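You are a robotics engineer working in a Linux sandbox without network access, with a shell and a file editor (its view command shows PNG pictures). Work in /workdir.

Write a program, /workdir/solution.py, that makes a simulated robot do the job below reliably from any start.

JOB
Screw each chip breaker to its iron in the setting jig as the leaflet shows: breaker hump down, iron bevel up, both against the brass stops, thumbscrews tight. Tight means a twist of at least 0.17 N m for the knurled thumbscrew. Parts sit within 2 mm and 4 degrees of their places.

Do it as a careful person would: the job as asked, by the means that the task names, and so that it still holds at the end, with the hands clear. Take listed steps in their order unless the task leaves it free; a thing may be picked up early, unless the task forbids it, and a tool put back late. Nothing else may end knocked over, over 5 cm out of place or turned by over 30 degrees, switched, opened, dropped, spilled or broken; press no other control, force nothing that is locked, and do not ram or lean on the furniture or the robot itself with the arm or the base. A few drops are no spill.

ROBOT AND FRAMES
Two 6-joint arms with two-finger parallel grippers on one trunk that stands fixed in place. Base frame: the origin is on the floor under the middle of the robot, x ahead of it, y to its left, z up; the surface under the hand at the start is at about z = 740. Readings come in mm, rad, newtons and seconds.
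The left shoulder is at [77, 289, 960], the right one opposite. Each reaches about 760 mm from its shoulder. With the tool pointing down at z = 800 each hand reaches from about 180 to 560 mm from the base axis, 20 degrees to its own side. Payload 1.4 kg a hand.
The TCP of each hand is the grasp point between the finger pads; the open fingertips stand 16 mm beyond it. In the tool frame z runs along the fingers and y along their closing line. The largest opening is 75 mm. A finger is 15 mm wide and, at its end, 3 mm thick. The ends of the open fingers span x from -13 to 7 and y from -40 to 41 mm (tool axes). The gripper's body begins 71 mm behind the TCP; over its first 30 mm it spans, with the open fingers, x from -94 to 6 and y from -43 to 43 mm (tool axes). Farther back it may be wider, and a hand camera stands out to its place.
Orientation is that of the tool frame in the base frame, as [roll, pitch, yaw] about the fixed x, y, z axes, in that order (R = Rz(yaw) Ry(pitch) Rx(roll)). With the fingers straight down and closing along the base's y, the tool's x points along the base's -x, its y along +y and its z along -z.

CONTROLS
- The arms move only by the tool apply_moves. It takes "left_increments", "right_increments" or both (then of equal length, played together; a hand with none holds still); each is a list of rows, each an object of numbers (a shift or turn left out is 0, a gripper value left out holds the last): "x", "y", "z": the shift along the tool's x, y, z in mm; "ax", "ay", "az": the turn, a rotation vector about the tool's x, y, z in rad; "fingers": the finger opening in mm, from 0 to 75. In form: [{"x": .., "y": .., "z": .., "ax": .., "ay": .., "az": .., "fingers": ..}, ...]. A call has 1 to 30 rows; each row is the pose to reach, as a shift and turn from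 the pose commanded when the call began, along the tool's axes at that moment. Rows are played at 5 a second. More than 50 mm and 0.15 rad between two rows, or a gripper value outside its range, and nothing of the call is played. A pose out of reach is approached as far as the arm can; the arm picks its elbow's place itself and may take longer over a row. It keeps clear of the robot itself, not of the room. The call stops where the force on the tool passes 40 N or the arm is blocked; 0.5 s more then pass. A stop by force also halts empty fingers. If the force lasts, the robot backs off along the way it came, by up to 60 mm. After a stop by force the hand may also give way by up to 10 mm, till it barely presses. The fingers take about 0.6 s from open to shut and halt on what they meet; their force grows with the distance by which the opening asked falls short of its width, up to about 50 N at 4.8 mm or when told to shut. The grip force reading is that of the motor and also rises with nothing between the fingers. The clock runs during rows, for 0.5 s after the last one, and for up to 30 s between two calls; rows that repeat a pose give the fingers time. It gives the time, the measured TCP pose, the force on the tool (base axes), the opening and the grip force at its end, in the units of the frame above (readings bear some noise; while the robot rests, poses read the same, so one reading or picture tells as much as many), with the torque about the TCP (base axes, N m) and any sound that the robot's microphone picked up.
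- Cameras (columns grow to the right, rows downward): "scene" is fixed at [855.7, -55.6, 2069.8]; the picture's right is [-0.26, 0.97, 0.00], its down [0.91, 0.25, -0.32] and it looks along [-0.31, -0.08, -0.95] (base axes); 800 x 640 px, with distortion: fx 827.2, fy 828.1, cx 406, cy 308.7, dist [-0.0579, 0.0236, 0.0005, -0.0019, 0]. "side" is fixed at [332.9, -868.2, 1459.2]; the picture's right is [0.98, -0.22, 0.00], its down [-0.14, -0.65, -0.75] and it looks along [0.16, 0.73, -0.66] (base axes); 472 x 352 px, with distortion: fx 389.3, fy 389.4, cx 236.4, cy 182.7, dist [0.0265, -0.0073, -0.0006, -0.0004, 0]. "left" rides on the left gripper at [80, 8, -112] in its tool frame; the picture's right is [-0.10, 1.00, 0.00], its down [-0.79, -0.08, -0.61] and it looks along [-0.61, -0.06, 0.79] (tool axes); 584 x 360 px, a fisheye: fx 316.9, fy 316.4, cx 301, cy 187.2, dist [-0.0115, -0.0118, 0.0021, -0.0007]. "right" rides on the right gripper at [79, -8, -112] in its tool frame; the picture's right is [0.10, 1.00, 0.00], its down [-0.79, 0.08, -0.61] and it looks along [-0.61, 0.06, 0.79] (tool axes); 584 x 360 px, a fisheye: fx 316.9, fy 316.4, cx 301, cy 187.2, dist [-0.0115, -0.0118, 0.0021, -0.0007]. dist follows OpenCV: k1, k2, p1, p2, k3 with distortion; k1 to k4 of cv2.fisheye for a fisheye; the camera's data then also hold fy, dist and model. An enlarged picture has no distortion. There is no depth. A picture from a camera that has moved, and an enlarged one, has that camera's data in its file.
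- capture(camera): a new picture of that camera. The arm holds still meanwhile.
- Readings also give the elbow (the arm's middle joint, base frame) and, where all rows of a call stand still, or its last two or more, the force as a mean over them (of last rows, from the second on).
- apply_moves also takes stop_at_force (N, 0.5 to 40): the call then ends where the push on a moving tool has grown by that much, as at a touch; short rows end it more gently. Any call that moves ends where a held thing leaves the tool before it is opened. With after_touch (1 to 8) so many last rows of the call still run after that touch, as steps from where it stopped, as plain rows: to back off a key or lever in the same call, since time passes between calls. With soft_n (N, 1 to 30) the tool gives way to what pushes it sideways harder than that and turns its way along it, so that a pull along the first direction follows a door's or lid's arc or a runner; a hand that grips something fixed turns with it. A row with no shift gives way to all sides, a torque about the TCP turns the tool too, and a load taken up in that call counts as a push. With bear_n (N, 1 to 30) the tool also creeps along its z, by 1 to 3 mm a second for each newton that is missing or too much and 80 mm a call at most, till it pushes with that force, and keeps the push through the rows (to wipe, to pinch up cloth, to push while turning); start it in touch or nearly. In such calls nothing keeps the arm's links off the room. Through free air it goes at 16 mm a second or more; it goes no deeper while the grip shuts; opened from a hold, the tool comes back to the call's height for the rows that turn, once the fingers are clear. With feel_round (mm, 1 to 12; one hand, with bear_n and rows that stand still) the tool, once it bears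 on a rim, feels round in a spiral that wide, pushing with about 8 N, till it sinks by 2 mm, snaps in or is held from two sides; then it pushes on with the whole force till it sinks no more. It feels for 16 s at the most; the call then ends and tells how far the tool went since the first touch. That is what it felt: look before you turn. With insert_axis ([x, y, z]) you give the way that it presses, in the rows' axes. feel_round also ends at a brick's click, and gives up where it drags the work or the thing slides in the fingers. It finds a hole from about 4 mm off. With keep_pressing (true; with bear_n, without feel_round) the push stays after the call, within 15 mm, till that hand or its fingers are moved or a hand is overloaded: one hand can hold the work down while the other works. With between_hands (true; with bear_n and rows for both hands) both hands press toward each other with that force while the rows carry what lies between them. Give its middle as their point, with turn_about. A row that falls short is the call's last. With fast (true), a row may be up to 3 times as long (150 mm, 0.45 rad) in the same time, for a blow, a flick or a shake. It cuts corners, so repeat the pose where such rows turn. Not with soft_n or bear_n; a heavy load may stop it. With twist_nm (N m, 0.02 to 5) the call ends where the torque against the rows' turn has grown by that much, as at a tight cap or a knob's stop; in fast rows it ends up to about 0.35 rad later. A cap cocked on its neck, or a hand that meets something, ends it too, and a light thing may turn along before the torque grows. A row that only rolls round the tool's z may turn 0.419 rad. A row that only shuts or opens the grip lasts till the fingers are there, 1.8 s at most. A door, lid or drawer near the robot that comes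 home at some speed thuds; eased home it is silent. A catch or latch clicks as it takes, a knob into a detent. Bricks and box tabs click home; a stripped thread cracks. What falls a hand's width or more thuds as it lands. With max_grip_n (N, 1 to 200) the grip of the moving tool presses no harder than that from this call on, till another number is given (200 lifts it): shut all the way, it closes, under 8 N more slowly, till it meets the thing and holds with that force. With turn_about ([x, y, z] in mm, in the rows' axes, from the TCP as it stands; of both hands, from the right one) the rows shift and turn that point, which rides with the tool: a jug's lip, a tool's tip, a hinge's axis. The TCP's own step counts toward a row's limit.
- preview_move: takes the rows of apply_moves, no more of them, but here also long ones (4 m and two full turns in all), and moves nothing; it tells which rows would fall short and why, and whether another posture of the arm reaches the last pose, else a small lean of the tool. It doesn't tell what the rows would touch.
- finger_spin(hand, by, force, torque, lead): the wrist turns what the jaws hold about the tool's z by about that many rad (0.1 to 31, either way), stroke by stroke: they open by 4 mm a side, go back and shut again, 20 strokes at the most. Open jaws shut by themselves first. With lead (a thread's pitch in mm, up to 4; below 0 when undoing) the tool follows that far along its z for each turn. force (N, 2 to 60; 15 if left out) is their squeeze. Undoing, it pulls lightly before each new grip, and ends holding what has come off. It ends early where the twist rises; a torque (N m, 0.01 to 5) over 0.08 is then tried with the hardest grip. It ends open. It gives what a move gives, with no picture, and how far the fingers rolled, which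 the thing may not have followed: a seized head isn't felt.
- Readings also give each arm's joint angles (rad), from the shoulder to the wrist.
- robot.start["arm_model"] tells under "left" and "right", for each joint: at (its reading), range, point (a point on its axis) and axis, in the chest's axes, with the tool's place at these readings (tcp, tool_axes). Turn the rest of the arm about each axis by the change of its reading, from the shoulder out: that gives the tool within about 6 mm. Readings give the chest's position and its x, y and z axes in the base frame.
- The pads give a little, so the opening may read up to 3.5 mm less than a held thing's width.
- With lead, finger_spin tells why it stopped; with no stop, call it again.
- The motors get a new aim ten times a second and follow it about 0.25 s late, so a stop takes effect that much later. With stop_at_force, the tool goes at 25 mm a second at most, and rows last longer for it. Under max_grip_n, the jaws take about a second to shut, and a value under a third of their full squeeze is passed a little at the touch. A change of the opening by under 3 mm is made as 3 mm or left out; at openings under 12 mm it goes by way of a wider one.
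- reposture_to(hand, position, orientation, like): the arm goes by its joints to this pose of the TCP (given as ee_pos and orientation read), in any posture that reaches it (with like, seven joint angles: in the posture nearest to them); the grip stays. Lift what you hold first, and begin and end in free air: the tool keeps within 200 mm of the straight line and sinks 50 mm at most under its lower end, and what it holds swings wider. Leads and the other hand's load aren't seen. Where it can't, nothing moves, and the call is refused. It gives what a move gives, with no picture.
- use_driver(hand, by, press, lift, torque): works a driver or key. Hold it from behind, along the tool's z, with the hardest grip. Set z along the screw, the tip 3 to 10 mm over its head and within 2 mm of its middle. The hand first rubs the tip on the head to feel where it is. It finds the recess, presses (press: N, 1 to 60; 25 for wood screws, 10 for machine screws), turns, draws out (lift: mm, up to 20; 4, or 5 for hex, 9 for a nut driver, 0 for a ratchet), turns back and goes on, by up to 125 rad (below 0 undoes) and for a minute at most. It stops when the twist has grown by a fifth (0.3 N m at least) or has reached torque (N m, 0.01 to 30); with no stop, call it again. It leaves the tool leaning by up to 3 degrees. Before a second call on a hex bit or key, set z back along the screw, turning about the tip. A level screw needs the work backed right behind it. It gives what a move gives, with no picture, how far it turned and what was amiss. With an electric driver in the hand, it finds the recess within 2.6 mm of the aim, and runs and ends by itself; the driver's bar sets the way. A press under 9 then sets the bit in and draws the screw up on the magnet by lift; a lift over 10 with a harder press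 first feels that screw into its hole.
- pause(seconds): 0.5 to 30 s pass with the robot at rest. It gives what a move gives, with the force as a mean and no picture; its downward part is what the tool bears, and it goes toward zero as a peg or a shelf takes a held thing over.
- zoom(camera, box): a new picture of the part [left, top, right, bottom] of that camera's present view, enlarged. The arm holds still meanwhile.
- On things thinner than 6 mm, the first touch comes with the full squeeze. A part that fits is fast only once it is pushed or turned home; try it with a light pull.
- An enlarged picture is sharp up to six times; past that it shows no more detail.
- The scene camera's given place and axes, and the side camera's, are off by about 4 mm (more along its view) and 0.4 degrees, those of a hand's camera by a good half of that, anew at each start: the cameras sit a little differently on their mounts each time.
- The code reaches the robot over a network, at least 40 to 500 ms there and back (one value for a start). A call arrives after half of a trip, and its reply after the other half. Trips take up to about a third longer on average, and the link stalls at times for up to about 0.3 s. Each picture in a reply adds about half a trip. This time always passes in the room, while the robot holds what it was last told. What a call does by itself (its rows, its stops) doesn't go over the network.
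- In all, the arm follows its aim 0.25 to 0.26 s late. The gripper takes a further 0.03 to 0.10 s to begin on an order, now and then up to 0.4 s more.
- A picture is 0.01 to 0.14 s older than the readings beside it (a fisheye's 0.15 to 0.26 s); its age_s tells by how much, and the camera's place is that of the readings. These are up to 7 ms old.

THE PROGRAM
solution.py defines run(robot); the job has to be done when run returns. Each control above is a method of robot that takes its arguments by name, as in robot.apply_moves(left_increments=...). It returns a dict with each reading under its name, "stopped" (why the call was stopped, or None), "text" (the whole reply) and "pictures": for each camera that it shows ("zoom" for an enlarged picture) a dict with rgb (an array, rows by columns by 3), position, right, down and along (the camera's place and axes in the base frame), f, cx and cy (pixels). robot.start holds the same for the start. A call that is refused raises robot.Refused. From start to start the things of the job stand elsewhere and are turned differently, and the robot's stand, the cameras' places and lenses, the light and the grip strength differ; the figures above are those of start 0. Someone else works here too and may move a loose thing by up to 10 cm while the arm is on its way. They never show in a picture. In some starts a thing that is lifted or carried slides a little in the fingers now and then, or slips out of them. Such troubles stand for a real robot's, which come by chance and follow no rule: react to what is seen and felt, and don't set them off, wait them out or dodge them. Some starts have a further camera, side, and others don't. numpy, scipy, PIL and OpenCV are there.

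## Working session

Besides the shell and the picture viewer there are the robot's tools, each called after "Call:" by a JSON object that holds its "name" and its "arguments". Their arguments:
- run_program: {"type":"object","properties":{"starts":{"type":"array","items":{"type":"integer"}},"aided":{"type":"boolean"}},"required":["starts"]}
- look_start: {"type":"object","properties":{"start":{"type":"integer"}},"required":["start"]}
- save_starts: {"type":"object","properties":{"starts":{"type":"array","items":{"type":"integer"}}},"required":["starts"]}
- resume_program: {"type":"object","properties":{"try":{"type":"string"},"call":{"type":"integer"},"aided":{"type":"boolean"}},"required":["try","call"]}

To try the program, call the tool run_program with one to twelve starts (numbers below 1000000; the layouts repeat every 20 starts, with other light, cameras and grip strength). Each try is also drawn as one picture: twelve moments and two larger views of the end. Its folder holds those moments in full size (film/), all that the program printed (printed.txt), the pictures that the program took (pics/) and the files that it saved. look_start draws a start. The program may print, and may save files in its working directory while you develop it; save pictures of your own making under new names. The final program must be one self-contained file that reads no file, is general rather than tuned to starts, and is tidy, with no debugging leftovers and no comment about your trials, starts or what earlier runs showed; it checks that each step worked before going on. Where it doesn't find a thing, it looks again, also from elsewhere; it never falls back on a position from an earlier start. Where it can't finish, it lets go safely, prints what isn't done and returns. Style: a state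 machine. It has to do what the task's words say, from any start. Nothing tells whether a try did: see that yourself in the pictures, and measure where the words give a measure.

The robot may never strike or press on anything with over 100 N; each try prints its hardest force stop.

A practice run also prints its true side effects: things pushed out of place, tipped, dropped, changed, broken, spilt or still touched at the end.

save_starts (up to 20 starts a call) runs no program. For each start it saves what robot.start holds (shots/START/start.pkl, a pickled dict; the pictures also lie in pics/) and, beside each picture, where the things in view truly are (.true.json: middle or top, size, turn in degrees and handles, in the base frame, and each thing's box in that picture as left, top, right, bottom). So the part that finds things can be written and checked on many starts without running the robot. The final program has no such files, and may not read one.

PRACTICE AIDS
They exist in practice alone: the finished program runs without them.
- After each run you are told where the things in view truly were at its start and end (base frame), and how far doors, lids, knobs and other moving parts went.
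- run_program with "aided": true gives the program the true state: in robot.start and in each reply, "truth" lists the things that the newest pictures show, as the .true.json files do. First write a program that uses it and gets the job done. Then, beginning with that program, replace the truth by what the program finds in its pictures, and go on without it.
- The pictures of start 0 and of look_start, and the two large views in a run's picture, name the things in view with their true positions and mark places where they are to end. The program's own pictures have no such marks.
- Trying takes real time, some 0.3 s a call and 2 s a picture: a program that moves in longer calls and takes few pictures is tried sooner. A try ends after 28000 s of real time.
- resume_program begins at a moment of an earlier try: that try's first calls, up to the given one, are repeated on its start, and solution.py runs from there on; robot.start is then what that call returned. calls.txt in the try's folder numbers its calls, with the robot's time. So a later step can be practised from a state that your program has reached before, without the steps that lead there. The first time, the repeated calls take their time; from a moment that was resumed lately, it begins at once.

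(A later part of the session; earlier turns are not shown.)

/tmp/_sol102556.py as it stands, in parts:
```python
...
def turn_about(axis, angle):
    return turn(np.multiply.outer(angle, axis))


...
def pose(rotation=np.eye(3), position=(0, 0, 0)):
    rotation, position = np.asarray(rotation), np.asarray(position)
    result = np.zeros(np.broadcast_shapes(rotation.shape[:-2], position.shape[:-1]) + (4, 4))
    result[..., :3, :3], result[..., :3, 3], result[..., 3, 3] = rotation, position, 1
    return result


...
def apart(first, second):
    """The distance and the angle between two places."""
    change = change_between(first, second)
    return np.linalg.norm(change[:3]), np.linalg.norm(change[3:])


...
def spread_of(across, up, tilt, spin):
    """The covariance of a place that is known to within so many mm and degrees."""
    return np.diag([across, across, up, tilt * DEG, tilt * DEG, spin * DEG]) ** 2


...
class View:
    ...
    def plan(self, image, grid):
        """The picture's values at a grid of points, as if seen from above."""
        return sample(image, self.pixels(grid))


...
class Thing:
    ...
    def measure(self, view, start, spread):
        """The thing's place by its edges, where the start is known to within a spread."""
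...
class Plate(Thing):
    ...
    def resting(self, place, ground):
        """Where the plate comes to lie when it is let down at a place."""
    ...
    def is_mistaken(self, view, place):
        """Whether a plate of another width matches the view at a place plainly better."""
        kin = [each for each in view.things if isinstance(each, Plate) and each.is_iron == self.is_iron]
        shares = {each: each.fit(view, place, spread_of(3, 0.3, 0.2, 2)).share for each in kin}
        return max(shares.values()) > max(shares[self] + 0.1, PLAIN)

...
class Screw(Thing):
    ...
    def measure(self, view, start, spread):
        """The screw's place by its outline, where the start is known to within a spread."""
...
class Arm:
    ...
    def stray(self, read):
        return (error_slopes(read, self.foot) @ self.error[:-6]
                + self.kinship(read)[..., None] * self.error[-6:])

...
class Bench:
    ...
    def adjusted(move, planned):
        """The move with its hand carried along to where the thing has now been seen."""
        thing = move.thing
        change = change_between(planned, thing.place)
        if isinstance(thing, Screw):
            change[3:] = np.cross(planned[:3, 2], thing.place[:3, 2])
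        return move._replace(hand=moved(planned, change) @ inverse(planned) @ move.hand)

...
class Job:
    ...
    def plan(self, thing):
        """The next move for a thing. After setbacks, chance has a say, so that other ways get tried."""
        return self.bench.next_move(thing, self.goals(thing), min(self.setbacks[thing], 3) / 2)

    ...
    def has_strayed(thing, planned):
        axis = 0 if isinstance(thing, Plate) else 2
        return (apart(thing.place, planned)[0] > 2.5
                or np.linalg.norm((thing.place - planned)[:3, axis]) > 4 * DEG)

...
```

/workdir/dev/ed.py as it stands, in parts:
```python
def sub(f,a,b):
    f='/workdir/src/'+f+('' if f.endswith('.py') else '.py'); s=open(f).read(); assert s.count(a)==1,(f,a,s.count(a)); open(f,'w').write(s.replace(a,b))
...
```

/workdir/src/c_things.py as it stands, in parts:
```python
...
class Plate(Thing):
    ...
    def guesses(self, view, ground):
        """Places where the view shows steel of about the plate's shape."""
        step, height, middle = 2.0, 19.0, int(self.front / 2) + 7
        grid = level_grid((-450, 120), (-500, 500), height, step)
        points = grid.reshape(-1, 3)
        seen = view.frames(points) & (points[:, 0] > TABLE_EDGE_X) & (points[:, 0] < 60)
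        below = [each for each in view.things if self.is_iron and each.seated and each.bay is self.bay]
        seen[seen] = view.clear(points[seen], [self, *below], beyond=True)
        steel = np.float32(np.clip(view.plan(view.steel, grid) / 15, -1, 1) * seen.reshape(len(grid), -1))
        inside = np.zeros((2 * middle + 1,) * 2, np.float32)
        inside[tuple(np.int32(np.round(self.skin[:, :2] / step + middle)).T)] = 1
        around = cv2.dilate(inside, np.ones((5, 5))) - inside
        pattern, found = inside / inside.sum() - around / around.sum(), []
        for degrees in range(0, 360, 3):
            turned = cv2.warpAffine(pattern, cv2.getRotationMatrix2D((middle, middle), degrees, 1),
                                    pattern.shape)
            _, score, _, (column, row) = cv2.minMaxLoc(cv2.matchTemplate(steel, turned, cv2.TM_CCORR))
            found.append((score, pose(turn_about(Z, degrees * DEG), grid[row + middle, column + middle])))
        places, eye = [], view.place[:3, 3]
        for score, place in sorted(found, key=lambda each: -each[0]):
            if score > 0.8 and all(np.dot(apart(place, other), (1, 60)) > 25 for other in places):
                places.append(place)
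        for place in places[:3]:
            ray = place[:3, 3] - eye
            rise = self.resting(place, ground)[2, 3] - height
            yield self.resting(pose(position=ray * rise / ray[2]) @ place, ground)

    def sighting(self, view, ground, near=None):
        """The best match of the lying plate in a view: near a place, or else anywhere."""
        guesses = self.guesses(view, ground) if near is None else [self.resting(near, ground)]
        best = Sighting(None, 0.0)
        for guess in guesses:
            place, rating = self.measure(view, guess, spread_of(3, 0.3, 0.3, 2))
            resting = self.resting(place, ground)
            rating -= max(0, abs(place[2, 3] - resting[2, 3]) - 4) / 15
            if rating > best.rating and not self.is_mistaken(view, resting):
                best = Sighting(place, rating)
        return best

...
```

```bash
cd /workdir; cat src/f_job.py
```

```text
# -------------------------------------------------------------------------------- the job

SEARCH_SPOTS = np.array([(-270, 110, 10), (-270, -110, 10), (-260, 0, 10), (-110, 0, 25),
                         (-120, 200, 15), (-120, -210, 15), (-280, 280, 10), (-280, -280, 10)], float)
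BEARING_SPOTS = np.array([(-140, 40, 20), (-130, 150, 15), (-90, 0, 20), (-180, 0, 15), (-130, 80, 15)])
LIGHT_GRIP, LIGHT_BEARING, FIRM_BEARING, FIRM_SWEEP = 42.0, 4.0, 15.0, 48 * DEG
FARTHEST_STRAY = 220.0
MOST_TROUBLES, MOST_MOVES, MOST_SETBACKS = 25, 70, 10


class Job:
    """The state machine: each state is a method that does one step and returns the next state."""

    def __init__(self, robot):
        self.robot, self.bench = robot, Bench(robot)
        self.move = self.screw = self.stroke = None
        self.troubles = self.moves = self.searches = 0
        self.setbacks = {thing: 0 for thing in self.bench.things}
        self.checked, self.spoilt = [], []

    def run(self):
        state = self.get_bearings
        while state:
            try:
                state = state()
            except (Trouble, self.robot.Refused, ValueError) as trouble:
                print(f"{state.__name__}: {trouble}")
                self.troubles += 1
                if state == self.give_up:
                    break
                state = self.recover if self.troubles < MOST_TROUBLES else self.give_up
        self.report()

    # finding the way about

    def get_bearings(self):
        """Finds the station and the plates, and learns where each hand truly is."""
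        bench = self.bench
        bench.notice(bench.overview(), bench.things)
        for arm in bench.arms:
            views = bench.tour(BEARING_SPOTS * (1, arm.side, 1), [arm], 130)
            if len(list(islice((view for view in views if view.matched), 3))) < 2:
                raise Trouble(f"the {arm.name} hand's camera doesn't make out the jig")
        return self.choose

    def due(self):
        """The things that the leaflet's present step still asks for."""
        bench = self.bench
        for step in (bench.breakers, bench.irons):
            left = [plate for plate in step if not plate.seated and plate.bay not in self.spoilt]
            if left or step not in self.checked:
                return left
        return [screw for screw in bench.screws if not screw.tight and screw.bay not in self.spoilt
                and self.setbacks[screw] < MOST_SETBACKS and self.goals(screw)]

    def goals(self, thing):
        if isinstance(thing, Plate):
            return [thing.seat]
        taken = [screw.bay for screw in self.bench.screws if screw is not thing]
        return [self.bench.hole(bay) for bay in BAYS if bay not in taken + self.spoilt]

    def plan(self, thing):
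        """The next move for a thing. After setbacks, chance has a say, so that other ways get tried."""
        return self.bench.next_move(thing, self.goals(thing), min(self.setbacks[thing], 3) / 2)

    def choose(self):
        """Picks the next move. A bay is left alone once a plate has had too many setbacks."""
        self.spoilt += [plate.bay for plate in self.bench.breakers + self.bench.irons
                        if self.setbacks[plate] >= MOST_SETBACKS and not plate.seated]
        due = self.due()
        if not due:
            return self.check_jig
        if self.moves > MOST_MOVES:
            return self.give_up
        for screw in (each for each in due if isinstance(each, Screw)):
            self.judge(screw)
            if screw.bay:
                self.screw = screw
                return self.reach_screw if screw.seated else self.check_jig
        if any(thing.place is None for thing in due) and self.searches < 2:
            return self.search
        best = None
        for thing in sorted((each for each in due if each.place is not None),
                            key=lambda each: (self.setbacks[each], each.place[0, 3])):
            move = self.plan(thing)
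            best = min(move, best or move, key=lambda each: each.cost)
            if best.cost < 4:
                break
        if best is None or np.isinf(best.cost):
            for thing in due:
                thing.lose()
                self.setbacks[thing] += 3
            self.searches = 0
            raise Trouble(f"no way is known to fetch the {due[0].name}")
        self.move, self.moves = best, self.moves + 1
        return self.approach

    def search(self):
        """Looks for what is missing: from above, and with the hands' cameras from several sides."""
        bench, due = self.bench, self.due()
        self.searches += 1
        for view in chain([bench.overview()], bench.tour(SEARCH_SPOTS)):
            bench.notice(view, due)
            if all(thing.place is not None for thing in due):
                self.searches = 0
                break
        return self.choose

    def sight(self, arm, thing):
        """Measures a lying thing anew from where the hand is; tells whether it was seen."""
        bench = self.bench
        view = bench.look(arm)
        thing.lose()
        bench.notice(view, [thing])
        if thing.place is not None and apart(thing.place, thing.last_place)[0] > FARTHEST_STRAY:
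            thing.place = None
        return thing.place is not None

    # moving a thing

    def approach(self):
        """Brings the hand over the thing and makes sure that it still lies as planned for."""
        bench, move = self.bench, self.move
        thing, planned = move.thing, move.thing.place
        bench.travel(move.arm, shift(z=HOVER) @ move.hand, move.opening)
        if not self.sight(move.arm, thing):
            raise Trouble(f"the {thing.name} is no longer where it was")
        if self.judge(thing):
            return self.choose
        self.move = self.plan(thing) if self.has_strayed(thing, planned) else bench.adjusted(move, planned)
        if np.isinf(self.move.cost):
            return self.choose
        if ((self.move.arm, self.move.how, self.move.opening) != (move.arm, move.how, move.opening)
                or np.dot(apart(self.move.hand, move.hand), (1, 60)) > 20):
            self.moves += 1
            return self.approach if self.moves <= MOST_MOVES else self.give_up
        return {"grasp": self.grasp, "drag": self.drag, "pinch": self.pinch}[move.how]

    @staticmethod
    def has_strayed(thing, planned):
        axis = 0 if isinstance(thing, Plate) else 2
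        return (apart(thing.place, planned)[0] > 2.5
                or np.linalg.norm((thing.place - planned)[:3, axis]) > 4 * DEG)

    def come_down(self):
        """Lowers the hand to just over its place on the thing, by a last look at both."""
        thing, arm = self.move.thing, self.move.arm
        for _ in range(3):
            planned = thing.place
            arm.go(shift(z=14) @ self.move.hand, pace=12)
            if not self.sight(arm, thing) or apart(thing.place, planned)[0] > 12:
                break
            self.move = self.bench.adjusted(self.move, planned)
            if apart(thing.place, planned)[0] < 4:
                arm.settle(shift(z=14) @ self.move.hand)
                return self.move.hand
        raise Trouble(f"the {thing.name} has moved")

    def drag(self):
        """Draws a plate that lies too far off toward the robot, allowing for the give of the wrist."""
        hand = self.come_down()
        plate, arm, goal = self.move.thing, self.move.arm, self.move.goal
        before, pull = plate.place, shift(x=goal[0, 3] - plate.place[0, 3])
        pressed, knuckle = shift(z=-12) @ hand, pose(position=WRIST_IN_TOOL - WRIST_LINK * Z)
        bent = pressed @ knuckle @ pose(turn_about(Y, WRIST_GIVE)) @ inverse(knuckle)
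        arm.go(pressed, bent, pull @ bent, pace=6)
        plate.place = goal
        arm.go(pull @ shift(z=HOVER) @ hand, pace=10)
        if not self.sight(arm, plate) or apart(plate.place, before)[0] < 8:
            raise Trouble(f"the {plate.name} didn't follow the fingers")
        return self.choose

    def close_on(self):
        """Takes the thing between the fingers; tells the hand's place there."""
        hand = self.come_down()
        bench, thing, arm = self.bench, self.move.thing, self.move.arm
        arm.go(hand, pace=4)
        if carry(hand, hand_points(thing.width, thing.width))[:, 2].min() < 1.5:
            arm.touch_down()
        elif arm.force[2] > 2 * TOUCH:
            raise Trouble(f"a finger has come down on something beside the {thing.name}")
        else:
            arm.settle(hand, tries=2)
        arm.grip(0, thing.GRIP_FORCE)
        bench.held, bench.in_hand = thing, inverse(arm.place) @ thing.place
        bench.in_hand[1, 3] = 0
        thing.picked_up()
        return hand

    def pinch(self):
        """Takes a screw out of a tight spot and lets it lie in the open."""
        bench, arm, hand = self.bench, self.move.arm, self.close_on()
        if not 4 < arm.opening < 28:
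            raise Trouble("the thumbscrew isn't in the fingers")
        arm.go(shift(z=HOVER) @ hand, pace=7)
        bench.travel(arm, shift(z=15) @ self.landing())
        bench.look(arm)
        self.let_go()
        return self.choose

    def grasp(self):
        hand = self.close_on()
        self.check_hold()
        self.move.arm.go(shift(z=HOVER - 5) @ hand, pace=7)
        self.measure_hold()
        return self.carry

    def check_hold(self):
        thing, arm = self.bench.held, self.move.arm
        if not -3.5 < arm.opening - thing.width < 3:
            raise Trouble(f"the {thing.name} isn't in the fingers: they are {arm.opening:.1f} mm apart")

    def measure_hold(self):
        """Sees how the thing now sits in the fingers."""
        bench, arm = self.bench, self.move.arm
        self.check_hold()
        thing, view = bench.held, bench.look(arm)
        if isinstance(thing, Screw):
            view = bench.enlarged(view, thing.place[:3, 3], 30)
        axes = np.kron(np.eye(2), arm.place[:3, :3])
        best = Sighting(None, 0.0)
        for slide, pitch in ((1.5, 2), (8, 10)):
            if best.rating < thing.SURE_IN_HAND:
                spread = np.diag([slide, 1.5, slide, 1.5 * DEG, pitch * DEG, 1.5 * DEG]) ** 2
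                sighting = thing.measure(view, thing.place, axes @ spread @ axes.T)
                best = sighting if sighting.rating > best.rating + 0.05 else best
        if best.rating < FAINT:
            raise Trouble(f"the {thing.name} can't be made out in the fingers")
        thing.place, bench.in_hand = best.place, inverse(arm.place) @ best.place

    def landing(self):
        """The hand's place that puts the held thing at its goal, or at a rest if that has none."""
        bench, thing, arm, goal = self.bench, self.move.thing, self.move.arm, self.move.goal
        ground, points = bench.ground(), hand_points(thing.width, thing.opening)
        spins = pose(turn_about(Z, np.arange(0, 360, 10 if isinstance(thing, Screw) else 360) * DEG))
        for goals in (lambda: [goal], lambda: thing.rests(ground)):
            places = (np.reshape(goals(), (-1, 1, 4, 4)) @ spins).reshape(-1, 4, 4)
            hands = places @ inverse(bench.in_hand)
            costs = (effort(arm, shift(z=2) @ hands, points, ground)
                     + np.array([np.dot(apart(hand, arm.place), (0.003, 0.3)) for hand in hands]))
            if np.isfinite(costs).any():
                self.move = self.move._replace(goal=places[costs.argmin()])
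                return hands[costs.argmin()]
        raise Trouble(f"the {thing.name} sits too badly in the fingers")

    def carry(self):
        """Brings the held thing to just over its goal."""
        bench, arm = self.bench, self.move.arm
        for _ in range(4):
            hand = self.landing()
            bench.travel(arm, shift(z=HOVER - 8) @ hand)
            self.measure_hold()
            if np.dot(apart(self.landing(), hand), (1, 60)) < 15:
                break
        for _ in range(3):
            hand = self.landing()
            over = shift(z=11 if isinstance(bench.held, Plate) else 7) @ hand
            arm.go(over, pace=6)
            arm.settle(over)
            self.measure_hold()
            if np.dot(apart(self.landing(), hand), (1, 60)) < 5:
                break
        return self.set_down

    def set_down(self):
        """Lowers the held thing into its place and lets go. A plate is slid up to its stop."""
        bench, arm = self.bench, self.move.arm
        hand, thing, goal = self.landing(), bench.held, self.move.goal
        at_goal = any(apart(goal, each)[0] < 1 for each in self.goals(thing))
        if isinstance(thing, Plate) and at_goal:
            pivot = shift(x=thing.front - 26)
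            tipped = goal @ pivot @ pose(turn_about(Y, 2.2 * DEG * (not thing.is_iron))) @ inverse(pivot)
            back = shift(x=-1.2 if thing.is_iron else -2.5) @ tipped @ inverse(bench.in_hand)
            arm.settle(shift(z=11) @ back)
            arm.go(shift(z=-1) @ back, shift(x=3.5, z=-2) @ tipped @ inverse(bench.in_hand),
                   shift(x=3.5, z=-4) @ hand, pace=2)
        else:
            arm.settle(shift(z=7) @ hand, within=0.5)
            arm.go(shift(z=-1.5) @ hand, pace=2)
        self.check_hold()
        arm.grip(thing.opening)
        bench.held, thing.place = None, goal
        self.judge(thing)
        arm.go(shift(z=HOVER - 10) @ hand, pace=7)
        self.sight(arm, thing)
        if not self.judge(thing) and at_goal:
            self.setbacks[thing] += 1
        return self.choose

    def judge(self, thing):
        """Notes and tells whether a thing, as last seen, sits in its place in the jig."""
        thing.seated = False
        if thing.place is None or thing.idle:
            return False
        if isinstance(thing, Plate):
            off = carry(thing.place, thing.corners) - carry(thing.seat, thing.corners)
            if np.linalg.norm(off, axis=1).max() < 2.0:
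                thing.seated, thing.place = True, thing.seat
        elif thing.place[2, 2] > np.cos(12 * DEG):
            for bay in BAYS:
                if np.linalg.norm((self.bench.hole(bay) - thing.place)[:3, 3] * (1, 1, 0.4)) < 3.5:
                    thing.seated, thing.bay = True, bay
        return thing.seated

    # screwing down

    def reach_screw(self):
        """Brings the open fingers round the head of a screw that stands in its hole."""
        bench, screw = self.bench, self.screw
        self.stroke = bench.best_stroke(screw, min(self.setbacks[screw], 2) / 2)
        if np.isinf(self.stroke.cost):
            self.spoilt.append(screw.bay)
            raise Trouble("no hand has room to turn the thumbscrew")
        arm, hands = self.stroke.arm, self.round_screw(*self.next_yaws())
        self.move = Move(0, screw, arm, None, None, "turn", screw.opening)
        bench.travel(arm, shift(z=HOVER - 10) @ hands[-1], screw.opening)
        self.sight(arm, screw)
        if not self.judge(screw):
            raise Trouble("the thumbscrew doesn't stand in its hole")
        self.swing(shift(z=HOVER - 10) @ hands[::-1])
        arm.go(shift(z=8) @ hands[0], pace=5)
        bench.look(arm)
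        arm.go(hands[0], pace=4)
        return self.turn_screw

    def next_yaws(self):
        """Where the next stroke starts and ends. It is short once the screw is on its seat."""
        sweep = min(max((Screw.TURNS - self.screw.turns) * 2 * np.pi, FIRM_SWEEP), self.stroke.sweep)
        return self.stroke.yaw + sweep / 2, self.stroke.yaw - sweep / 2

    def round_screw(self, start, end):
        """The hand's places on the screw's head from one yaw to another."""
        sunk = min(self.screw.turns + 0.5, Screw.TURNS) * Screw.PITCH
        yaws = np.linspace(start, end, round(abs(end - start) / STROKE_STEP) + 1)
        return turning(self.bench.hole(self.screw.bay)[:3, 3] - sunk * Z, yaws, self.stroke.lean)

    def swing(self, hands):
        """Leads the open hand round the screw."""
        arm = self.stroke.arm
        if arm.follow(arm.eased(np.r_[[arm.read], arm.as_read(hands)], 1.5 * GENTLE_BEND)):
            raise Trouble("the hand has met something beside the thumbscrew")

    def turn_screw(self):
        """One stroke. Up to the seat it is light; from there on the fingertips hold the iron down and
        the grip is full. On a tight screw the pads slip, which limits the twist.
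        """
        screw, arm, (start, end) = self.screw, self.stroke.arm, self.next_yaws()
        hands, firm = self.round_screw(start, end), screw.turns > Screw.TURNS - 0.1
        if len(screw.twists) % 4 == 3:
            self.bench.look(arm)
        arm.settle(hands[0], within=1.2, tries=2)
        if firm:
            arm.grip(screw.width + 2.5)
            arm.bear(FIRM_BEARING)
            arm.grip(0)
        else:
            arm.grip(0, LIGHT_GRIP)
            arm.bear(LIGHT_BEARING)
        if not -5 < arm.opening - screw.width < 3:
            raise Trouble("the thumbscrew isn't between the fingers")
        before = arm.read
        if arm.trace(hands):
            raise Trouble("the hand has met something while it turned the thumbscrew")
        screw.turned(apart(before, arm.read)[1], arm.torque[2])
        arm.bear(-FIRM_BEARING if firm else -LIGHT_BEARING, screw.opening)
        if screw.stands_twist or screw.turns > Screw.MOST_TURNS:
            return self.leave_screw
        back = self.round_screw(end, self.next_yaws()[0])
        self.swing(np.r_[shift(z=2) @ back, back[-1:]])
        return self.turn_screw

    def leave_screw(self):
        """Lifts the hand off the screw. One that neither sinks nor stands the twist has to be set anew."""
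        screw, arm = self.screw, self.stroke.arm
        arm.go(shift(z=HOVER - 10) @ arm.place, pace=7)
        self.sight(arm, screw)
        if not self.judge(screw):
            raise Trouble("the thumbscrew is gone from its hole")
        screw.tight = screw.stands_twist
        if not screw.tight:
            screw.idle = screw.place[2, 3] > Screw.TIGHT_HEIGHT + 1.5
            raise Trouble("the thumbscrew hasn't come tight")
        return self.choose

    # checking and ending

    def check_jig(self):
        """With the arms away, sees from above that all plates laid so far sit in their places.

        Plates that have left their bay with a screw in them are left alone.
        """
        bench = self.bench
        step = bench.irons if bench.breakers in self.checked else bench.breakers
        view = bench.enlarged(bench.overview(), np.array([-100.0, -5, 28]), 135)
        match_station(view, pose(position=STATION_MIDDLE), spread_of(1, 1, 0.05, 0.2), 0)
        for plate in (each for each in step if each.bay not in self.spoilt):
            place, rating = plate.measure(view, plate.seat, spread_of(2, 0.3, 0.3, 1.5))
            plate.lose()
            if rating > FAINT:
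                plate.place = place
            if not self.judge(plate) and any(screw.bay is plate.bay for screw in bench.screws):
                self.spoilt.append(plate.bay)
        for screw in bench.screws:
            if not screw.seated and screw.bay not in self.spoilt:
                screw.bay = None
        if step in self.checked:
            return self.choose if self.due() else None
        if all(plate.seated or plate.bay in self.spoilt for plate in step):
            self.checked.append(step)
        return self.choose

    def let_go(self):
        """Lowers whatever is held onto what lies below, opens the fingers and lifts the hand."""
        bench, arm = self.bench, self.move.arm
        thing = bench.held
        if thing and arm.opening > 8:
            spots = carry(arm.place, np.r_[carry(bench.in_hand, thing.skin[::20]),
                                           hand_points(arm.opening, arm.opening)])
            drop = (spots[:, 2] - bench.ground().at(spots)).min() - 3
            if drop > 1:
                arm.go(shift(z=-drop) @ arm.place, pace=4)
        if thing:
            bench.held = None
            thing.lose()
        arm.grip(min(max(arm.opening + 12, 36), 75))
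        arm.go(arm.raised(arm.place, max(arm.place[2, 3] + 15, 75)), pace=10)

    def recover(self):
        if self.bench.station is None or any(arm.wood is None for arm in self.bench.arms):
            return self.get_bearings
        if self.move:
            self.setbacks[self.move.thing] += 1
            self.let_go()
            self.move = None
        return self.choose

    def give_up(self):
        if self.move:
            self.let_go()
        for arm in self.bench.arms:
            self.bench.park(arm)

    def report(self):
        bench = self.bench
        left = [f"the {plate.name} isn't in its place" for plate in bench.breakers + bench.irons
                if not plate.seated]
        left += [f"no thumbscrew is tight in the {bay.name} bay" for bay in BAYS
                 if not any(screw.tight and screw.bay is bay for screw in bench.screws)]
        print("Not done: " + "; ".join(left) if left else "All three chip breakers are screwed on.")


def run(robot):
    Job(robot).run()
```

```bash
cd /workdir; cat src/e_bench.py; cat dev/ed.py; cat dev/harness.py
```

```text
# ---------------------------------------------------------------- the bench and the plans

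HOVER, WRIST_GIVE, STROKE_STEP = 30.0, 8 * DEG, 6 * DEG
Move = namedtuple("Move", "cost thing arm hand goal how opening")
Stroke = namedtuple("Stroke", "cost arm lean yaw sweep")


def clearance(places, points, ground):
    """From 0 to 3: how far the hand's points stay off the station and the things on it."""
    spots = carry(places, points)
    heights = spots[..., 2] - np.clip(0.12 * (8 - points[:, 2]), 0, 8)
    grade = sum((heights >= ground.at(spots, reach) - 0.1).all(-1) for reach in (1, 3, 5))
    return grade * (LEAFLET.room(carry(places, OPEN_HAND)).min(-1) > 8)


def effort(arm, hands, points, ground):
    """What it costs to have the hand at each of some places: little with room and reach to spare."""
    cost = np.full(hands.shape[:-2], np.inf)
    fit = (hands[..., 2, 2] < -0.66) & (abs(hands[..., 2, 1]) < 0.55)
    fit[fit] = posture(arm.station @ hands[fit], arm.foot).margin > -25
    if fit.any():
        cost[fit] = np.array([np.inf, 2.0, 0.5, 0])[clearance(hands[fit], points, ground)]
        fit = np.isfinite(cost)
    if fit.any():
        margin = np.minimum(arm.margin(hands[fit]), arm.margin(shift(z=HOVER) @ hands[fit]) + 4)
        cost[fit] += (np.where(margin < 8, np.inf, np.interp(margin, (8, 16, 35), (2, 0.6, 0)))
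                      + 15 * hands[fit][:, 2, 1] ** 2 + 12 * (1 + hands[fit][:, 2, 2]) ** 2)
    return cost


def turning(head, yaws, lean):
    """The hand on an upright screw's head at a point, its fingertips just above the head's underside."""
    return pose(position=head) @ gripping(yaws, lean, (4.1 - 6 * np.sin(lean)) / np.cos(lean))


class Bench:
    """What is known of the table, and the ways to look at it and to move over it."""

    def __init__(self, robot):
        self.robot, self.station, self.scene = robot, None, None
        self.arms = [Arm(robot, name) for name in ("left", "right")]
        self.breakers, self.irons = ([Plate(bay, is_iron) for bay in BAYS] for is_iron in (False, True))
        self.screws = [Screw() for _ in BAYS]
        self.things = self.irons[::-1] + self.breakers[::-1] + self.screws
        self.held = self.in_hand = None
        self.chance = np.random.default_rng(1)

    def ground(self, but=None):
        """The relief of the station and of the things known to lie on it."""
        skins = [carry(thing.place, thing.skin) for thing in self.things
                 if thing.place is not None and thing not in (but, self.held)]
        return STATION_RELIEF.with_points(np.concatenate(skins)) if skins else STATION_RELIEF

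    def hole(self, bay):
        """The place of a screw that stands on the first turn of the thread in a bay's breaker."""
        breaker = self.breakers[BAYS.index(bay)]
        middle = carry(breaker.seat, (breaker.front - Plate.HOLE_BACK) * X)
        return shift(*middle[:2], Screw.TIGHT_HEIGHT + Screw.TURNS * Screw.PITCH)

    # moving

    def way(self, arm, goal, fingers):
        """The two ends of the lowest clear crossing to over a place, if there is one."""
        points = hand_points(arm.opening, max(arm.opening, fingers or 0))
        if self.held:
            points = np.r_[points, carry(self.in_hand, self.held.skin[::40])]
        ground, start = self.ground(), arm.place
        for height in min(start[2, 3], goal[2, 3]) + np.array([0, 10, 20, 35, 55, 80, 110, 150, 200]):
            first, last = arm.raised(start, height), arm.raised(goal, height)
            route = arm.route(arm.as_read(first), arm.as_read(last), 25.0)
            spots = carry(inverse(arm.station) @ moved(route, arm.stray(route)), points)
            spare = 6 + np.minimum(0.08 * np.linalg.norm(route[:, :3, 3] - arm.read[:3, 3], axis=1), 14)
            if ((spots[..., 2] - ground.at(spots, 10)).min(1) > spare).all() and (
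                    LEAFLET.room(spots).min() > 3
                    and arm.leeway(route).min() > min(0, arm.leeway(arm.read))):
                return first, last
        return None

    def travel(self, arm, goal, fingers=None):
        """Up, across and down to a place, with the other arm out of the way."""
        for other in self.arms:
            if other is not arm:
                self.park(other)
        arm.note_free()
        way = self.way(arm, goal, fingers)
        if not way and not self.held:
            self.park(arm)
            way = self.way(arm, goal, fingers)
        if not way:
            raise Trouble(f"no clear way for the {arm.name} arm")
        first, last = way
        if apart(arm.place, first)[0] > 4:
            arm.go(first, pace=25)
        arm.go(last, fingers=fingers)
        if apart(last, goal)[0] > 1:
            arm.go(goal, pace=20)

    def park(self, arm):
        if apart(arm.read, arm.parking)[0] > 40:
            if self.station is not None and arm.place[2, 3] < 150:
                arm.go(arm.raised(arm.place, 170), pace=25)
            arm.go_read([arm.parking], fingers=60)

    # looking

    def look(self, arm):
        """A picture of a hand's camera, which also tells where that hand truly is."""
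        if self.held:
            self.held.place = arm.place @ self.in_hand
        view = arm.view(self.things)
        view.matched = arm.learn(view)
        if self.held:
            self.held.place = arm.place @ self.in_hand
        return view

    def viewpoint(self, arm, spot, gap):
        """A place of the hand from which its camera sees a spot and the jig, a new one each time."""
        yaw, lean, gaps = grid_of(np.arange(-180, 180, 15) * DEG, np.array([-10, 5, 20, 32, 42]) * DEG,
                                  (gap, gap - 30, gap + 40))
        hands, points = pose(hand_axes(yaw, lean), spot) @ shift(z=-gaps), hand_points(60, 60)
        marks = carry(inverse(hands @ arm.mount), STATION_EDGES[0][::25])
        share = (abs(marks[..., :2]) < marks[..., 2:] * (1.1, 0.55)).all(-1).mean(1)
        target, ground, lowest = carry(self.station, spot - 30 * X), self.ground(), carry(hands, points)
        blocked = DECK.hit(target, (self.station @ hands @ arm.mount)[:, :3, 3] - target)[0] < 1
        blocked |= (lowest[..., 2] - ground.at(lowest, 10)).min(1) < 25
        cost = (effort(arm, hands, points, ground) - 2 * np.sqrt(share) + abs(gaps - gap) / 60
                + 1.2 * self.chance.random(len(hands)) + np.where(blocked, np.inf, 0))
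        return cost.min() + (apart(arm.read, arm.parking)[0] < 40), arm, hands[cost.argmin()]

    def tour(self, spots, arms=None, gap=110.0):
        """Views of the hands' cameras at those of some spots that one can be pointed at."""
        for spot in spots:
            cost, arm, hand = min((self.viewpoint(arm, spot, gap) for arm in arms or self.arms),
                                  key=lambda option: option[0])
            if np.isfinite(cost):
                self.travel(arm, hand)
                yield self.look(arm)

    def overview(self):
        """A picture of the scene camera with both arms parked. The first finds the station."""
        for arm in self.arms:
            self.park(arm)
        picture = self.robot.capture(camera="scene")["pictures"]["scene"]
        camera, pivot = camera_place(picture), pose(position=STATION_MIDDLE)
        if self.scene is None:
            views = [View(picture, "scene", inverse(guess) @ camera) for guess in station_guesses(picture)]
            fits = [match_station(view, pivot, spread_of(4, 8, 0.6, 1.2)) for view in views]
            fit, view = max(zip(fits, views), key=lambda each: each[0].matched)
            if fit.share < 0.3:
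                raise Trouble("the setting jig isn't to be seen")
            station = camera @ inverse(view.place)
            self.station = pose(turn_about(Z, turn_vector(station[:3, :3])[2]),
                                (*station[:2, 3], TABLE_HEIGHT))
            for arm in self.arms:
                arm.station = self.station
            self.scene = (view.place @ inverse(camera), view.wood_colour())
        return View(picture, "scene", self.scene[0] @ camera, (), self.things, self.scene[1])

    def enlarged(self, view, spot, radius):
        """A closer look at a part of a view that is still the camera's present one."""
        picture = self.robot.zoom(camera=view.camera, box=view.box_round(spot, radius))["pictures"]["zoom"]
        swing = pose(camera_place(view.lens)[:3, :3].T @ camera_place(picture)[:3, :3])
        own = [(body, inverse(swing) @ place) for body, place in view.own]
        return View(picture, view.camera, view.place @ swing, own, self.things, view.wood)

    def sighting(self, thing, view, near=None):
        """The best match of a lying thing in a view: near a place, or else anywhere."""
        ground, best = self.ground(but=thing), Sighting(None, 0.0)
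        if isinstance(thing, Plate):
            return thing.sighting(view, ground, near)
        holes = [self.hole(iron.bay) for iron in self.irons if iron.seated]
        for place in [pose(position=spot) for spot in thing.spots(view, ground)] if near is None else [near]:
            if best.rating < FOUND and view.frames(place[:3, 3]):
                best = thing.sighting(self.enlarged(view, place[:3, 3], 30), ground, place, holes)
        return best

    def notice(self, view, things):
        """Looks in a view for those of some things whose place isn't known."""
        for thing in things:
            for near in (None,) if thing.last_place is None else (thing.last_place, None):
                if thing.place is None and view.wood is not None:
                    sighting = self.sighting(thing, view, near)
                    if sighting.rating > FOUND:
                        thing.place = sighting.place

    # planning

    def efforts(self, thing, place, ground):
        """The cost of each arm's every way to hold the thing at a place, and the hand's places."""
        hands, points = place @ thing.holds, hand_points(thing.width, thing.opening)
        costs = np.stack([effort(arm, hands, points, ground) for arm in self.arms])
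        return costs.min(2), hands[np.arange(len(hands)), costs.argmin(2)]

    def next_move(self, thing, goals, wavering=0.0):
        """The first move of the best plan that brings a thing to one of some goals."""
        ground = self.ground(but=thing)
        places = [thing.place] + list(goals)
        costs, hands = zip(*(self.efforts(thing, place, ground) for place in places))
        own = thing.hold_costs + wavering * self.chance.random(costs[0].shape)
        costs, shifts = np.array(costs), []
        if (costs[0] + costs[1:] + own).min() > 3:
            shifts = (self.drags if isinstance(thing, Plate) else self.pinches)(thing, ground, wavering)
            places += thing.rests(ground) + [move.goal for move in shifts]
            costs = np.r_[costs, np.reshape([self.efforts(thing, place, ground)[0]
                                             for place in places[len(costs):]], (-1, *own.shape))]
        to_go = np.full(len(places), np.inf)
        for _ in range(3):
            to_go[1:1 + len(goals)] = 0
            ends = costs + to_go[:, None, None] + own
            ends[len(places) - len(shifts):] = np.inf
            to_go = 3 + (costs + ends.min(0)).min((1, 2))
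        totals = costs[0] + ends[1:]
        goal, arm, way = np.unravel_index(totals.argmin(), totals.shape)
        moves = [Move(totals.min(), thing, self.arms[arm], hands[0][arm, way], places[goal + 1],
                      "grasp", thing.opening)]
        moves += [move._replace(cost=move.cost + rest - 3)
                  for move, rest in zip(shifts, to_go[len(places) - len(shifts):])]
        return min(moves, key=lambda move: move.cost)

    @staticmethod
    def adjusted(move, planned):
        """The move with its hand carried along to where the thing has now been seen."""
        thing = move.thing
        change = change_between(planned, thing.place)
        if isinstance(thing, Screw):
            change[3:] = np.cross(planned[:3, 2], thing.place[:3, 2])
        return move._replace(hand=moved(planned, change) @ inverse(planned) @ move.hand)

    def drags(self, plate, ground, wavering):
        """Moves that draw a plate toward the robot under the fingertips, over what it lies on."""
        aside, yaw, lean = grid_of((-12, 0, 12), np.arange(-45, 46, 15) * DEG,
                                   np.array([10, 20, 28, 35, 42]) * DEG)
        spots = carry(plate.place, np.outer(aside, Y))
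        hands = pose(hand_axes(yaw, lean), spots + Z) @ shift(x=-7.0, z=-FINGERTIP)
        points, moves = hand_points(30, 30), []
        for arm in self.arms:
            start = effort(arm, hands, points, ground) + yaw ** 2 + abs(aside) / 40
            start += wavering * self.chance.random(len(hands))
            for distance in np.arange(15, 200, 15):
                goal = shift(x=-distance) @ plate.place
                firm = plate.lies_firmly(goal[None].copy(), ground)[0]
                if not firm or ground.at(carry(goal, plate.dots), 8).max() > goal[2, 3] - 1.5:
                    break
                cost = start + effort(arm, shift(x=-distance - 10) @ hands, points, ground) / 2
                if np.isfinite(cost.min()) and distance >= 30:
                    moves.append(Move(1 + cost.min() / 2 + distance / 200, plate, arm,
                                      hands[cost.argmin()], goal, "drag", 30))
        return moves

    def pinches(self, screw, ground, wavering):
        """Moves that take a screw out of a tight spot, held any way round, to a free one."""
        yaw, lean, rise, aside, off = grid_of(
            np.arange(-180, 180, 15) * DEG, np.arange(-20, 41, 10) * DEG, (4, 7, 10), (-4, 0, 4), (-3, 0, 3))
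        corners = carry(screw.place, screw.corners)
        foot = np.r_[(corners.min(0) + corners.max(0))[:2] / 2, corners[:, 2].min()]
        hands = pose(position=foot + np.outer(rise, Z)) @ gripping(yaw, lean, 0) @ shift(aside, off)
        moves = []
        for arm, opening in product(self.arms, (30, 37)):
            cost = (effort(arm, hands, hand_points(screw.width, opening), ground)
                    + rise / 4 + abs(aside) / 5 + (abs(off) + 3) / (opening - 27))
            cost += (0.3 + wavering) * self.chance.random(len(hands))
            moves += [Move(5 + cost.min(), screw, arm, hands[cost.argmin()],
                           pose(position=spot - foot) @ screw.place, "pinch", opening)
                      for spot in screw.free_spots(ground) if np.isfinite(cost.min())]
        return moves

    def best_stroke(self, screw, wavering=0.0):
        """The arm, lean and sweep of the hand with which a screw in the jig is best turned."""
        ground, options = self.ground(but=screw), [Stroke(np.inf, None, 0, 0, 0)]
        head = np.r_[screw.place[:2, 3], Screw.TIGHT_HEIGHT]
        points = hand_points(screw.width, screw.opening)
        for arm, lean in product(self.arms, np.array([12, 20, 27, 33, 38, 43]) * DEG):
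            heading = posture(self.station @ turning(head, 0, lean), arm.foot).joints[0]
            yaws = heading + np.arange(18, -19, -1) * STROKE_STEP
            hands = turning(head + Z, yaws, lean)
            costs = effort(arm, hands, points, ground)
            rows = arm.rows_needed(arm.as_read(hands), GENTLE_BEND)
            for first, count in product(range(len(yaws)), range(5, 21, 2)):
                if first + count < len(yaws) and rows[first:first + count].sum() < 30:
                    sweep = slice(first, first + count + 1)
                    cost = ((20 + rows[first:first + count].sum()) / count + costs[sweep].max() / 2
                            + abs(yaws[sweep].mean() - heading) / 3)
                    options.append(Stroke(cost + wavering * self.chance.random(), arm, lean,
                                          yaws[sweep].mean(), count * STROKE_STEP))
        return min(options, key=lambda option: option.cost)
def sub(f,a,b):
    f='/workdir/src/'+f+('' if f.endswith('.py') else '.py'); s=open(f).read(); assert s.count(a)==1,(f,a,s.count(a)); open(f,'w').write(s.replace(a,b))
def between(f,a,b,new):
    f='/workdir/src/'+f+('' if f.endswith('.py') else '.py'); s=open(f).read(); i=s.index(a); j=s.index(b,i); open(f,'w').write(s[:i]+new+s[j:])
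import os; os.environ['OMP_NUM_THREADS']=os.environ['OPENBLAS_NUM_THREADS']='1'
import lib,pickle,copy,traceback,sys,time,io
from lib import *
cv2.setNumThreads(1)
class Rec2:
    def __init__(s,robot):
        s._r=robot; s.start=robot.start; s.Refused=robot.Refused; s.n=0; s.f=open('rec.pkl','wb'); s.t=open('log.txt','w'); s.truth=robot.start.get('truth') or []; s.t0=time.time(); s.time=0; s.seen={}
    def put(s,kind,data): pickle.dump((s.n,kind,data),s.f); s.f.flush()
    def say(s,*a): print(f'[{s.n} {s.time:.0f}]',*a,file=s.t,flush=True)
    def __getattr__(s,name):
        def call(**k):
            r=getattr(s._r,name)(**k); s.n+=1; s.time=r.get('time_s',s.time)
            if r.get('truth'): s.truth=r['truth']
            if r.get('stopped'): s.say('STOPPED',r['stopped'][:90])
            for l in r['text'].split('\n'):
                if 'out of reach' in l or l and not l.startswith(('left','right','time_s','chest','taken','stopped','stops so','truth')) and 'f, cx and cy' not in l: s.say('TEXT',l[:160])
            for c,p in (r.get('pictures') or {}).items(): p['n']=s.n; os.makedirs('im',exist_ok=True); cv2.imwrite(f'im/{s.n:03d}.png',p['rgb'][...,::-1],[cv2.IMWRITE_PNG_COMPRESSION,1])
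            s.put('call',(name,k,{a:b for a,b in r.items() if a not in('pictures','text')})); return r
        return call
def f3(p):
    return '(%.1f %.1f %.1f'%tuple(p[:3,3])+' y%.1f t%.1f@%.0f)'%(np.arctan2(p[1,0],p[0,0])/DEG,np.arccos(np.clip(p[2,2],-1,1))/DEG,np.arctan2(p[1,2],p[0,2])/DEG)
def fh(p):
    return '(%.0f %.0f %.0f'%tuple(p[:3,3])+' yaw%.0f lean%.0f cant%.0f)'%(np.arctan2(-p[0,1],p[1,1])/DEG,np.arcsin(-p[2,0])/DEG,np.arcsin(p[2,1])/DEG)
def tname(t): return t.name.replace('chip breaker','B').replace('iron','I').replace('thumb','')
def meta(v): return dict(lens={k:x for k,x in v.lens.items() if k!='rgb'},place=v.place,hand=(getattr(v,'opening',36),v.own[0][1],v.own[1][1]) if v.own else None,wood=v.wood,things=[t.place for t in v.things])
def main(robot,s0=None,resume=None,patch=None):
    R=Rec2(robot); J0=None
    cwd=os.getcwd(); 
    try: s0=int(cwd.split('start')[-1].split('_')[0]) if s0 is None else s0
    except Exception: pass
    if resume:
        R.start=shot(s0%20); job=Job(R); snap=[(n,d) for n,k,d in load('/workdir/runs/'+resume[0]) if k=='snap' and n==resume[1]][-1][1]; R.n=resume[1]
        restore(job,snap); first=snap['state']
    else: job=Job(R); first=None
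    B=job.bench; J0=Jof(s0)
    for a in B.arms: R.say('MOUNT',a.name,a.mount_known,a.mount[:3,3].round(1))
    lib.print=lambda *a: R.say('PRINT',*a)
    def tru(t,p):
        c=[x for x in R.truth if x['name'].replace('plane ','').replace('knurled ','')==t.name]
        if not c or p is None: return ''
        x=min(c,key=lambda x:np.linalg.norm(x['centre']-J0-p[:3,3])); q=x['centre']-J0
        return 'true(%.0f %.0f %.0f y%.0f t%s top%.0f)'%(*q,x['yaw']+180,x.get('tilt'),x['foot_top_z'][1]-740)
    def wrap(cls,name,after):
        f=getattr(cls,name)
        def g(self,*a,**k):
            r=f(self,*a,**k); after(self,r,*a,**k); return r
        setattr(cls,name,g)
    depth=[0]
    def aft_meas(t,r,view,start,spread):
        if sys._getframe(2).f_code.co_name!='sighting':
            c=change_between(start,r.place); R.say('  measure',tname(t),f3(r.place),'r%.2f'%r.rating,'d',c[:3].round(1),(c[3:]/DEG).round(1),tru(t,r.place)); R.put('measure',dict(view=meta(view),thing=B.things.index(t),start=start,spread=spread,result=tuple(r)))
    wrap(Thing,'measure',aft_meas); wrap(Screw,'measure',aft_meas)
    def aft_sight(t,r,view,ground,near=None,*more):
        R.say('  sighting',tname(t),'near' if near is not None else 'any',r.place is not None and f3(r.place),'r%.2f'%r.rating,tru(t,r.place)); R.put('sighting',dict(view=meta(view),thing=B.things.index(t),near=near,result=tuple(r)))
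    wrap(Plate,'sighting',aft_sight); wrap(Screw,'sighting',aft_sight)
    def aft_view(a,v,*x): v.opening=a.opening
    wrap(Arm,'view',aft_view)
    wrap(Bench,'enlarged',lambda b,v,v0,*x: setattr(v,'opening',getattr(v0,'opening',36)))
    ms=lib.match_station; last=[None]
    def ms2(*a,**k): last[0]=ms(*a,**k); return last[0]
    lib.match_station=ms2
    ln=Arm.learn
    def learn(a,v):
        b=a.place; m=meta(v); st={k:copy.deepcopy(x) for k,x in a.__dict__.items() if k!='robot'}; ok=ln(a,v); c=change_between(b,a.place); R.say('  learn',a.name[0],'ok' if ok else 'FAIL',last[0].matched,'%.2f'%last[0].share,c[:3].round(1),(c[3:]/DEG).round(1),fh(a.place)); R.put('learn',dict(view=m,arm=st,ok=ok,place=v.place)); return ok
    Arm.learn=learn
    def aft_grip(a,r,o,*x,**k):
        if o==0: R.say('  grip %.1f'%a.opening)
    wrap(Arm,'grip',aft_grip)
    def aft_follow(a,r,reads,**k):
        if True: R.say('  stroke %.2f'%job.screw.turns,fh(a.place),'T',a.torque.round(2),'F',a.force.round(0),tru(job.screw,job.screw.place))
    wrap(Arm,'trace',aft_follow)
    for name in STATES:
        def mk(name,f):
            def g(self):
                m=self.move; t=time.process_time()
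                if name in('choose','reach_screw','carry','set_down','grasp'): R.put('snap',snapshot(job,name))
                if name!='turn_screw': R.say(name.upper(),*((tname(m.thing),m.arm.name[0],'c%.1f'%m.cost,fh(m.hand),'->',f3(m.goal),m.how) if name in('approach','grasp','drag','pinch') else ()))
                try: return f(self)
                except (Trouble,R.Refused) as e: R.say('TROUBLE',name,str(e)[:200]); raise
            g.__name__=name; setattr(Job,name,g)
        mk(name,getattr(Job,name))
    if first: job.get_bearings=getattr(job,first)
    if patch: patch(job,R)
    try: job.run()
    except Exception as e: R.say("CRASH",traceback.format_exc()); print("CRASH",repr(e)[:200])
    print('troubles',job.troubles,'moves',job.moves,'seated',sum(p.seated for p in B.things[:6]),'tight',sum(s.tight for s in B.screws),'t %.0f'%R.time)
    R.say('END troubles',job.troubles,'moves',job.moves,'tight',sum(s.tight for s in B.screws),'real %.0f cpu %.0f'%(time.time()-R.t0,time.process_time()))
STATES=[n for n in('get_bearings','choose','search','approach','drag','grasp','carry','set_down','reach_screw','turn_screw','leave_screw','check_jig','recover','give_up','pinch','turn_over') if hasattr(Job,n)]
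class P(pickle.Pickler):
    def persistent_id(s,o): return s.ids.get(id(o))
class U(pickle.Unpickler):
    def persistent_load(s,k): return s.objs[k]
def objs(job): B=job.bench; return [job,job.robot,B,*B.arms,*B.things,*BAYS,B.breakers,B.irons,B.screws,B.things,B.arms]
def snapshot(job,state):
    O=objs(job); f=io.BytesIO(); p=P(f); p.ids={id(o):i+1 for i,o in enumerate(O)}
    skip=('lines','parts','holds','skin','dots','rims','body','hulls','corners','hold_costs','seat','get_bearings')
    p.dump([{k:v for k,v in o.__dict__.items() if k not in skip and not callable(v)} if hasattr(o,'__dict__') and o is not job.robot else None for o in O]); return dict(state=state,data=f.getvalue())
def restore(job,snap):
    O=objs(job); u=U(io.BytesIO(snap['data'])); u.objs={i+1:o for i,o in enumerate(O)}
    for o,d in zip(O,u.load()):
        if d: o.__dict__.update(d)
def rebuild(run,m,things):
    L=dict(m['lens']); L['rgb']=cv2.imread(f"/workdir/runs/{run}/im/{L['n']:03d}.png")[...,::-1]
    for t,p in zip(things,m['things']): t.place=p
    return View(L,'x',m['place'],[(hand_body(m['hand'][0]),m['hand'][1])]+[(DECK,x) for x in m['hand'][2:]] if m['hand'] else (),things,m['wood'])
def new_things():
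    return [Plate(b,True) for b in BAYS][::-1]+[Plate(b,False) for b in BAYS][::-1]+[Screw() for _ in BAYS]
```

```bash
cd /workdir; cp -r src old/src_ctx8; cd dev; cat > e1.py <<'EOF'
from ed import *
sub('c_things','''            yield self.resting(pose(position=ray * rise / ray[2]) @ place, ground)
''','''            yield pose(position=ray * rise / ray[2]) @ place
''')
sub('c_things','''        """The best match of the lying plate in a view: near a place, or else anywhere."""
        guesses = self.guesses(view, ground) if near is None else [self.resting(near, ground)]
        best = Sighting(None, 0.0)
        for guess in guesses:
            place, rating = self.measure(view, guess, spread_of(3, 0.3, 0.3, 2))
''','''        """The best match of the lying plate in a view, either way round: near a place, or else anywhere."""
        best = Sighting(None, 0.0)
        for guess, yaw in product(self.guesses(view, ground) if near is None else [near], (0, np.pi)):
            start = self.resting(guess @ pose(turn_about(Z, yaw)), ground)
            place, rating = self.measure(view, start, spread_of(3, 0.3, 0.3, 2))
''')
sub('c_things','''            if rating > best.rating and not self.is_mistaken(view, resting):''','''            if rating > best.rating + 0.03 and not self.is_mistaken(view, resting):''')
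sub('f_job','''        self.move = self.plan(thing) if self.has_strayed(thing, planned) else bench.adjusted(move, planned)
''','''        self.move = self.plan(thing) if self.stray(thing, planned) > 2.5 else bench.adjusted(move, planned)
''')
sub('f_job','''    def has_strayed(thing, planned):
        axis = 0 if isinstance(thing, Plate) else 2
        return (apart(thing.place, planned)[0] > 2.5
                or np.linalg.norm((thing.place - planned)[:3, axis]) > 4 * DEG)
''','''    def stray(thing, planned):
        """How far a thing lies from where it was planned for; a turn of its axis counts too."""
        axis = 0 if isinstance(thing, Plate) else 2
        return max(apart(thing.place, planned)[0], 36 * np.linalg.norm((thing.place - planned)[:3, axis]))
''')
EOF
python3 e1.py; cat t23.py | head -40; grep -n "sighting screw\|sighting thumb" ../runs/051_start1*/log.txt | head -3; ls ../runs | tail -30
```

```text
from lib import *
import sys
run,a,b,side=sys.argv[1],int(sys.argv[2]),int(sys.argv[3]),sys.argv[4]
L=[(n,d) for n,k,d in load('/workdir/runs/'+run) if k=='call']
def rd(r): return pose(Rotation.from_euler('xyz',r[side+'_orientation']).as_matrix(),r[side+'_ee_pos'])
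cmd=None; 
for n,(name,k,r) in L:
    if side+'_ee_pos' not in r: continue
    read=rd(r)
    if name=='apply_moves' and side+'_increments' in k:
        rows=k[side+'_increments']; w=rows[-1]
        if cmd is None: cmd=read
        else: cmd=cmd@pose(turn(np.array([w['ax'],w['ay'],w['az']])),[w['x'],w['y'],w['z']])
        if r['stopped']: cmd=read
        if a<=n<=b:
            c=change_between(read,cmd)
            print(n,len(rows),'f%s'%rows[0].get('fingers','-'),'read',read[:3,3].round(1),'yaw%.0f'%(np.arctan2(-read[0,1],read[1,1])/DEG),'lead',c[:3].round(1),(c[3:]/DEG).round(1),'F',np.round(r[side+'_force']),'T',np.round(r[side+'_wrist_torque'],2),'S' if r['stopped'] else '')
../runs/051_start160/log.txt:10:[4 6]   sighting screw near (-240.8 6.6 12.4 y23.9 t0.9@87) r0.86 true(-241 7 9 y146 t0 top17)
../runs/051_start160/log.txt:11:[5 6]   sighting screw near (-225.7 -153.9 12.4 y4.4 t0.7@3) r0.89 true(-226 -153 9 y24 t0 top17)
../runs/051_start160/log.txt:12:[6 6]   sighting screw near (-305.4 -64.4 12.3 y5.6 t1.2@87) r0.89 true(-306 -64 9 y353 t0 top17)
044_start147
044_start148
044_start149
044_start150
044_start151
044_start152
044_start153
044_start159
045_start144
046_start144
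047_start144
048_start150
049_start150
050_start148
051_start160
051_start161
051_start163
051_start164
051_start166
051_start167
051_start174
051_start175
051_start176
051_start177
051_start178
051_start184
m_start3
m_start4
m_start5
m_start7
```

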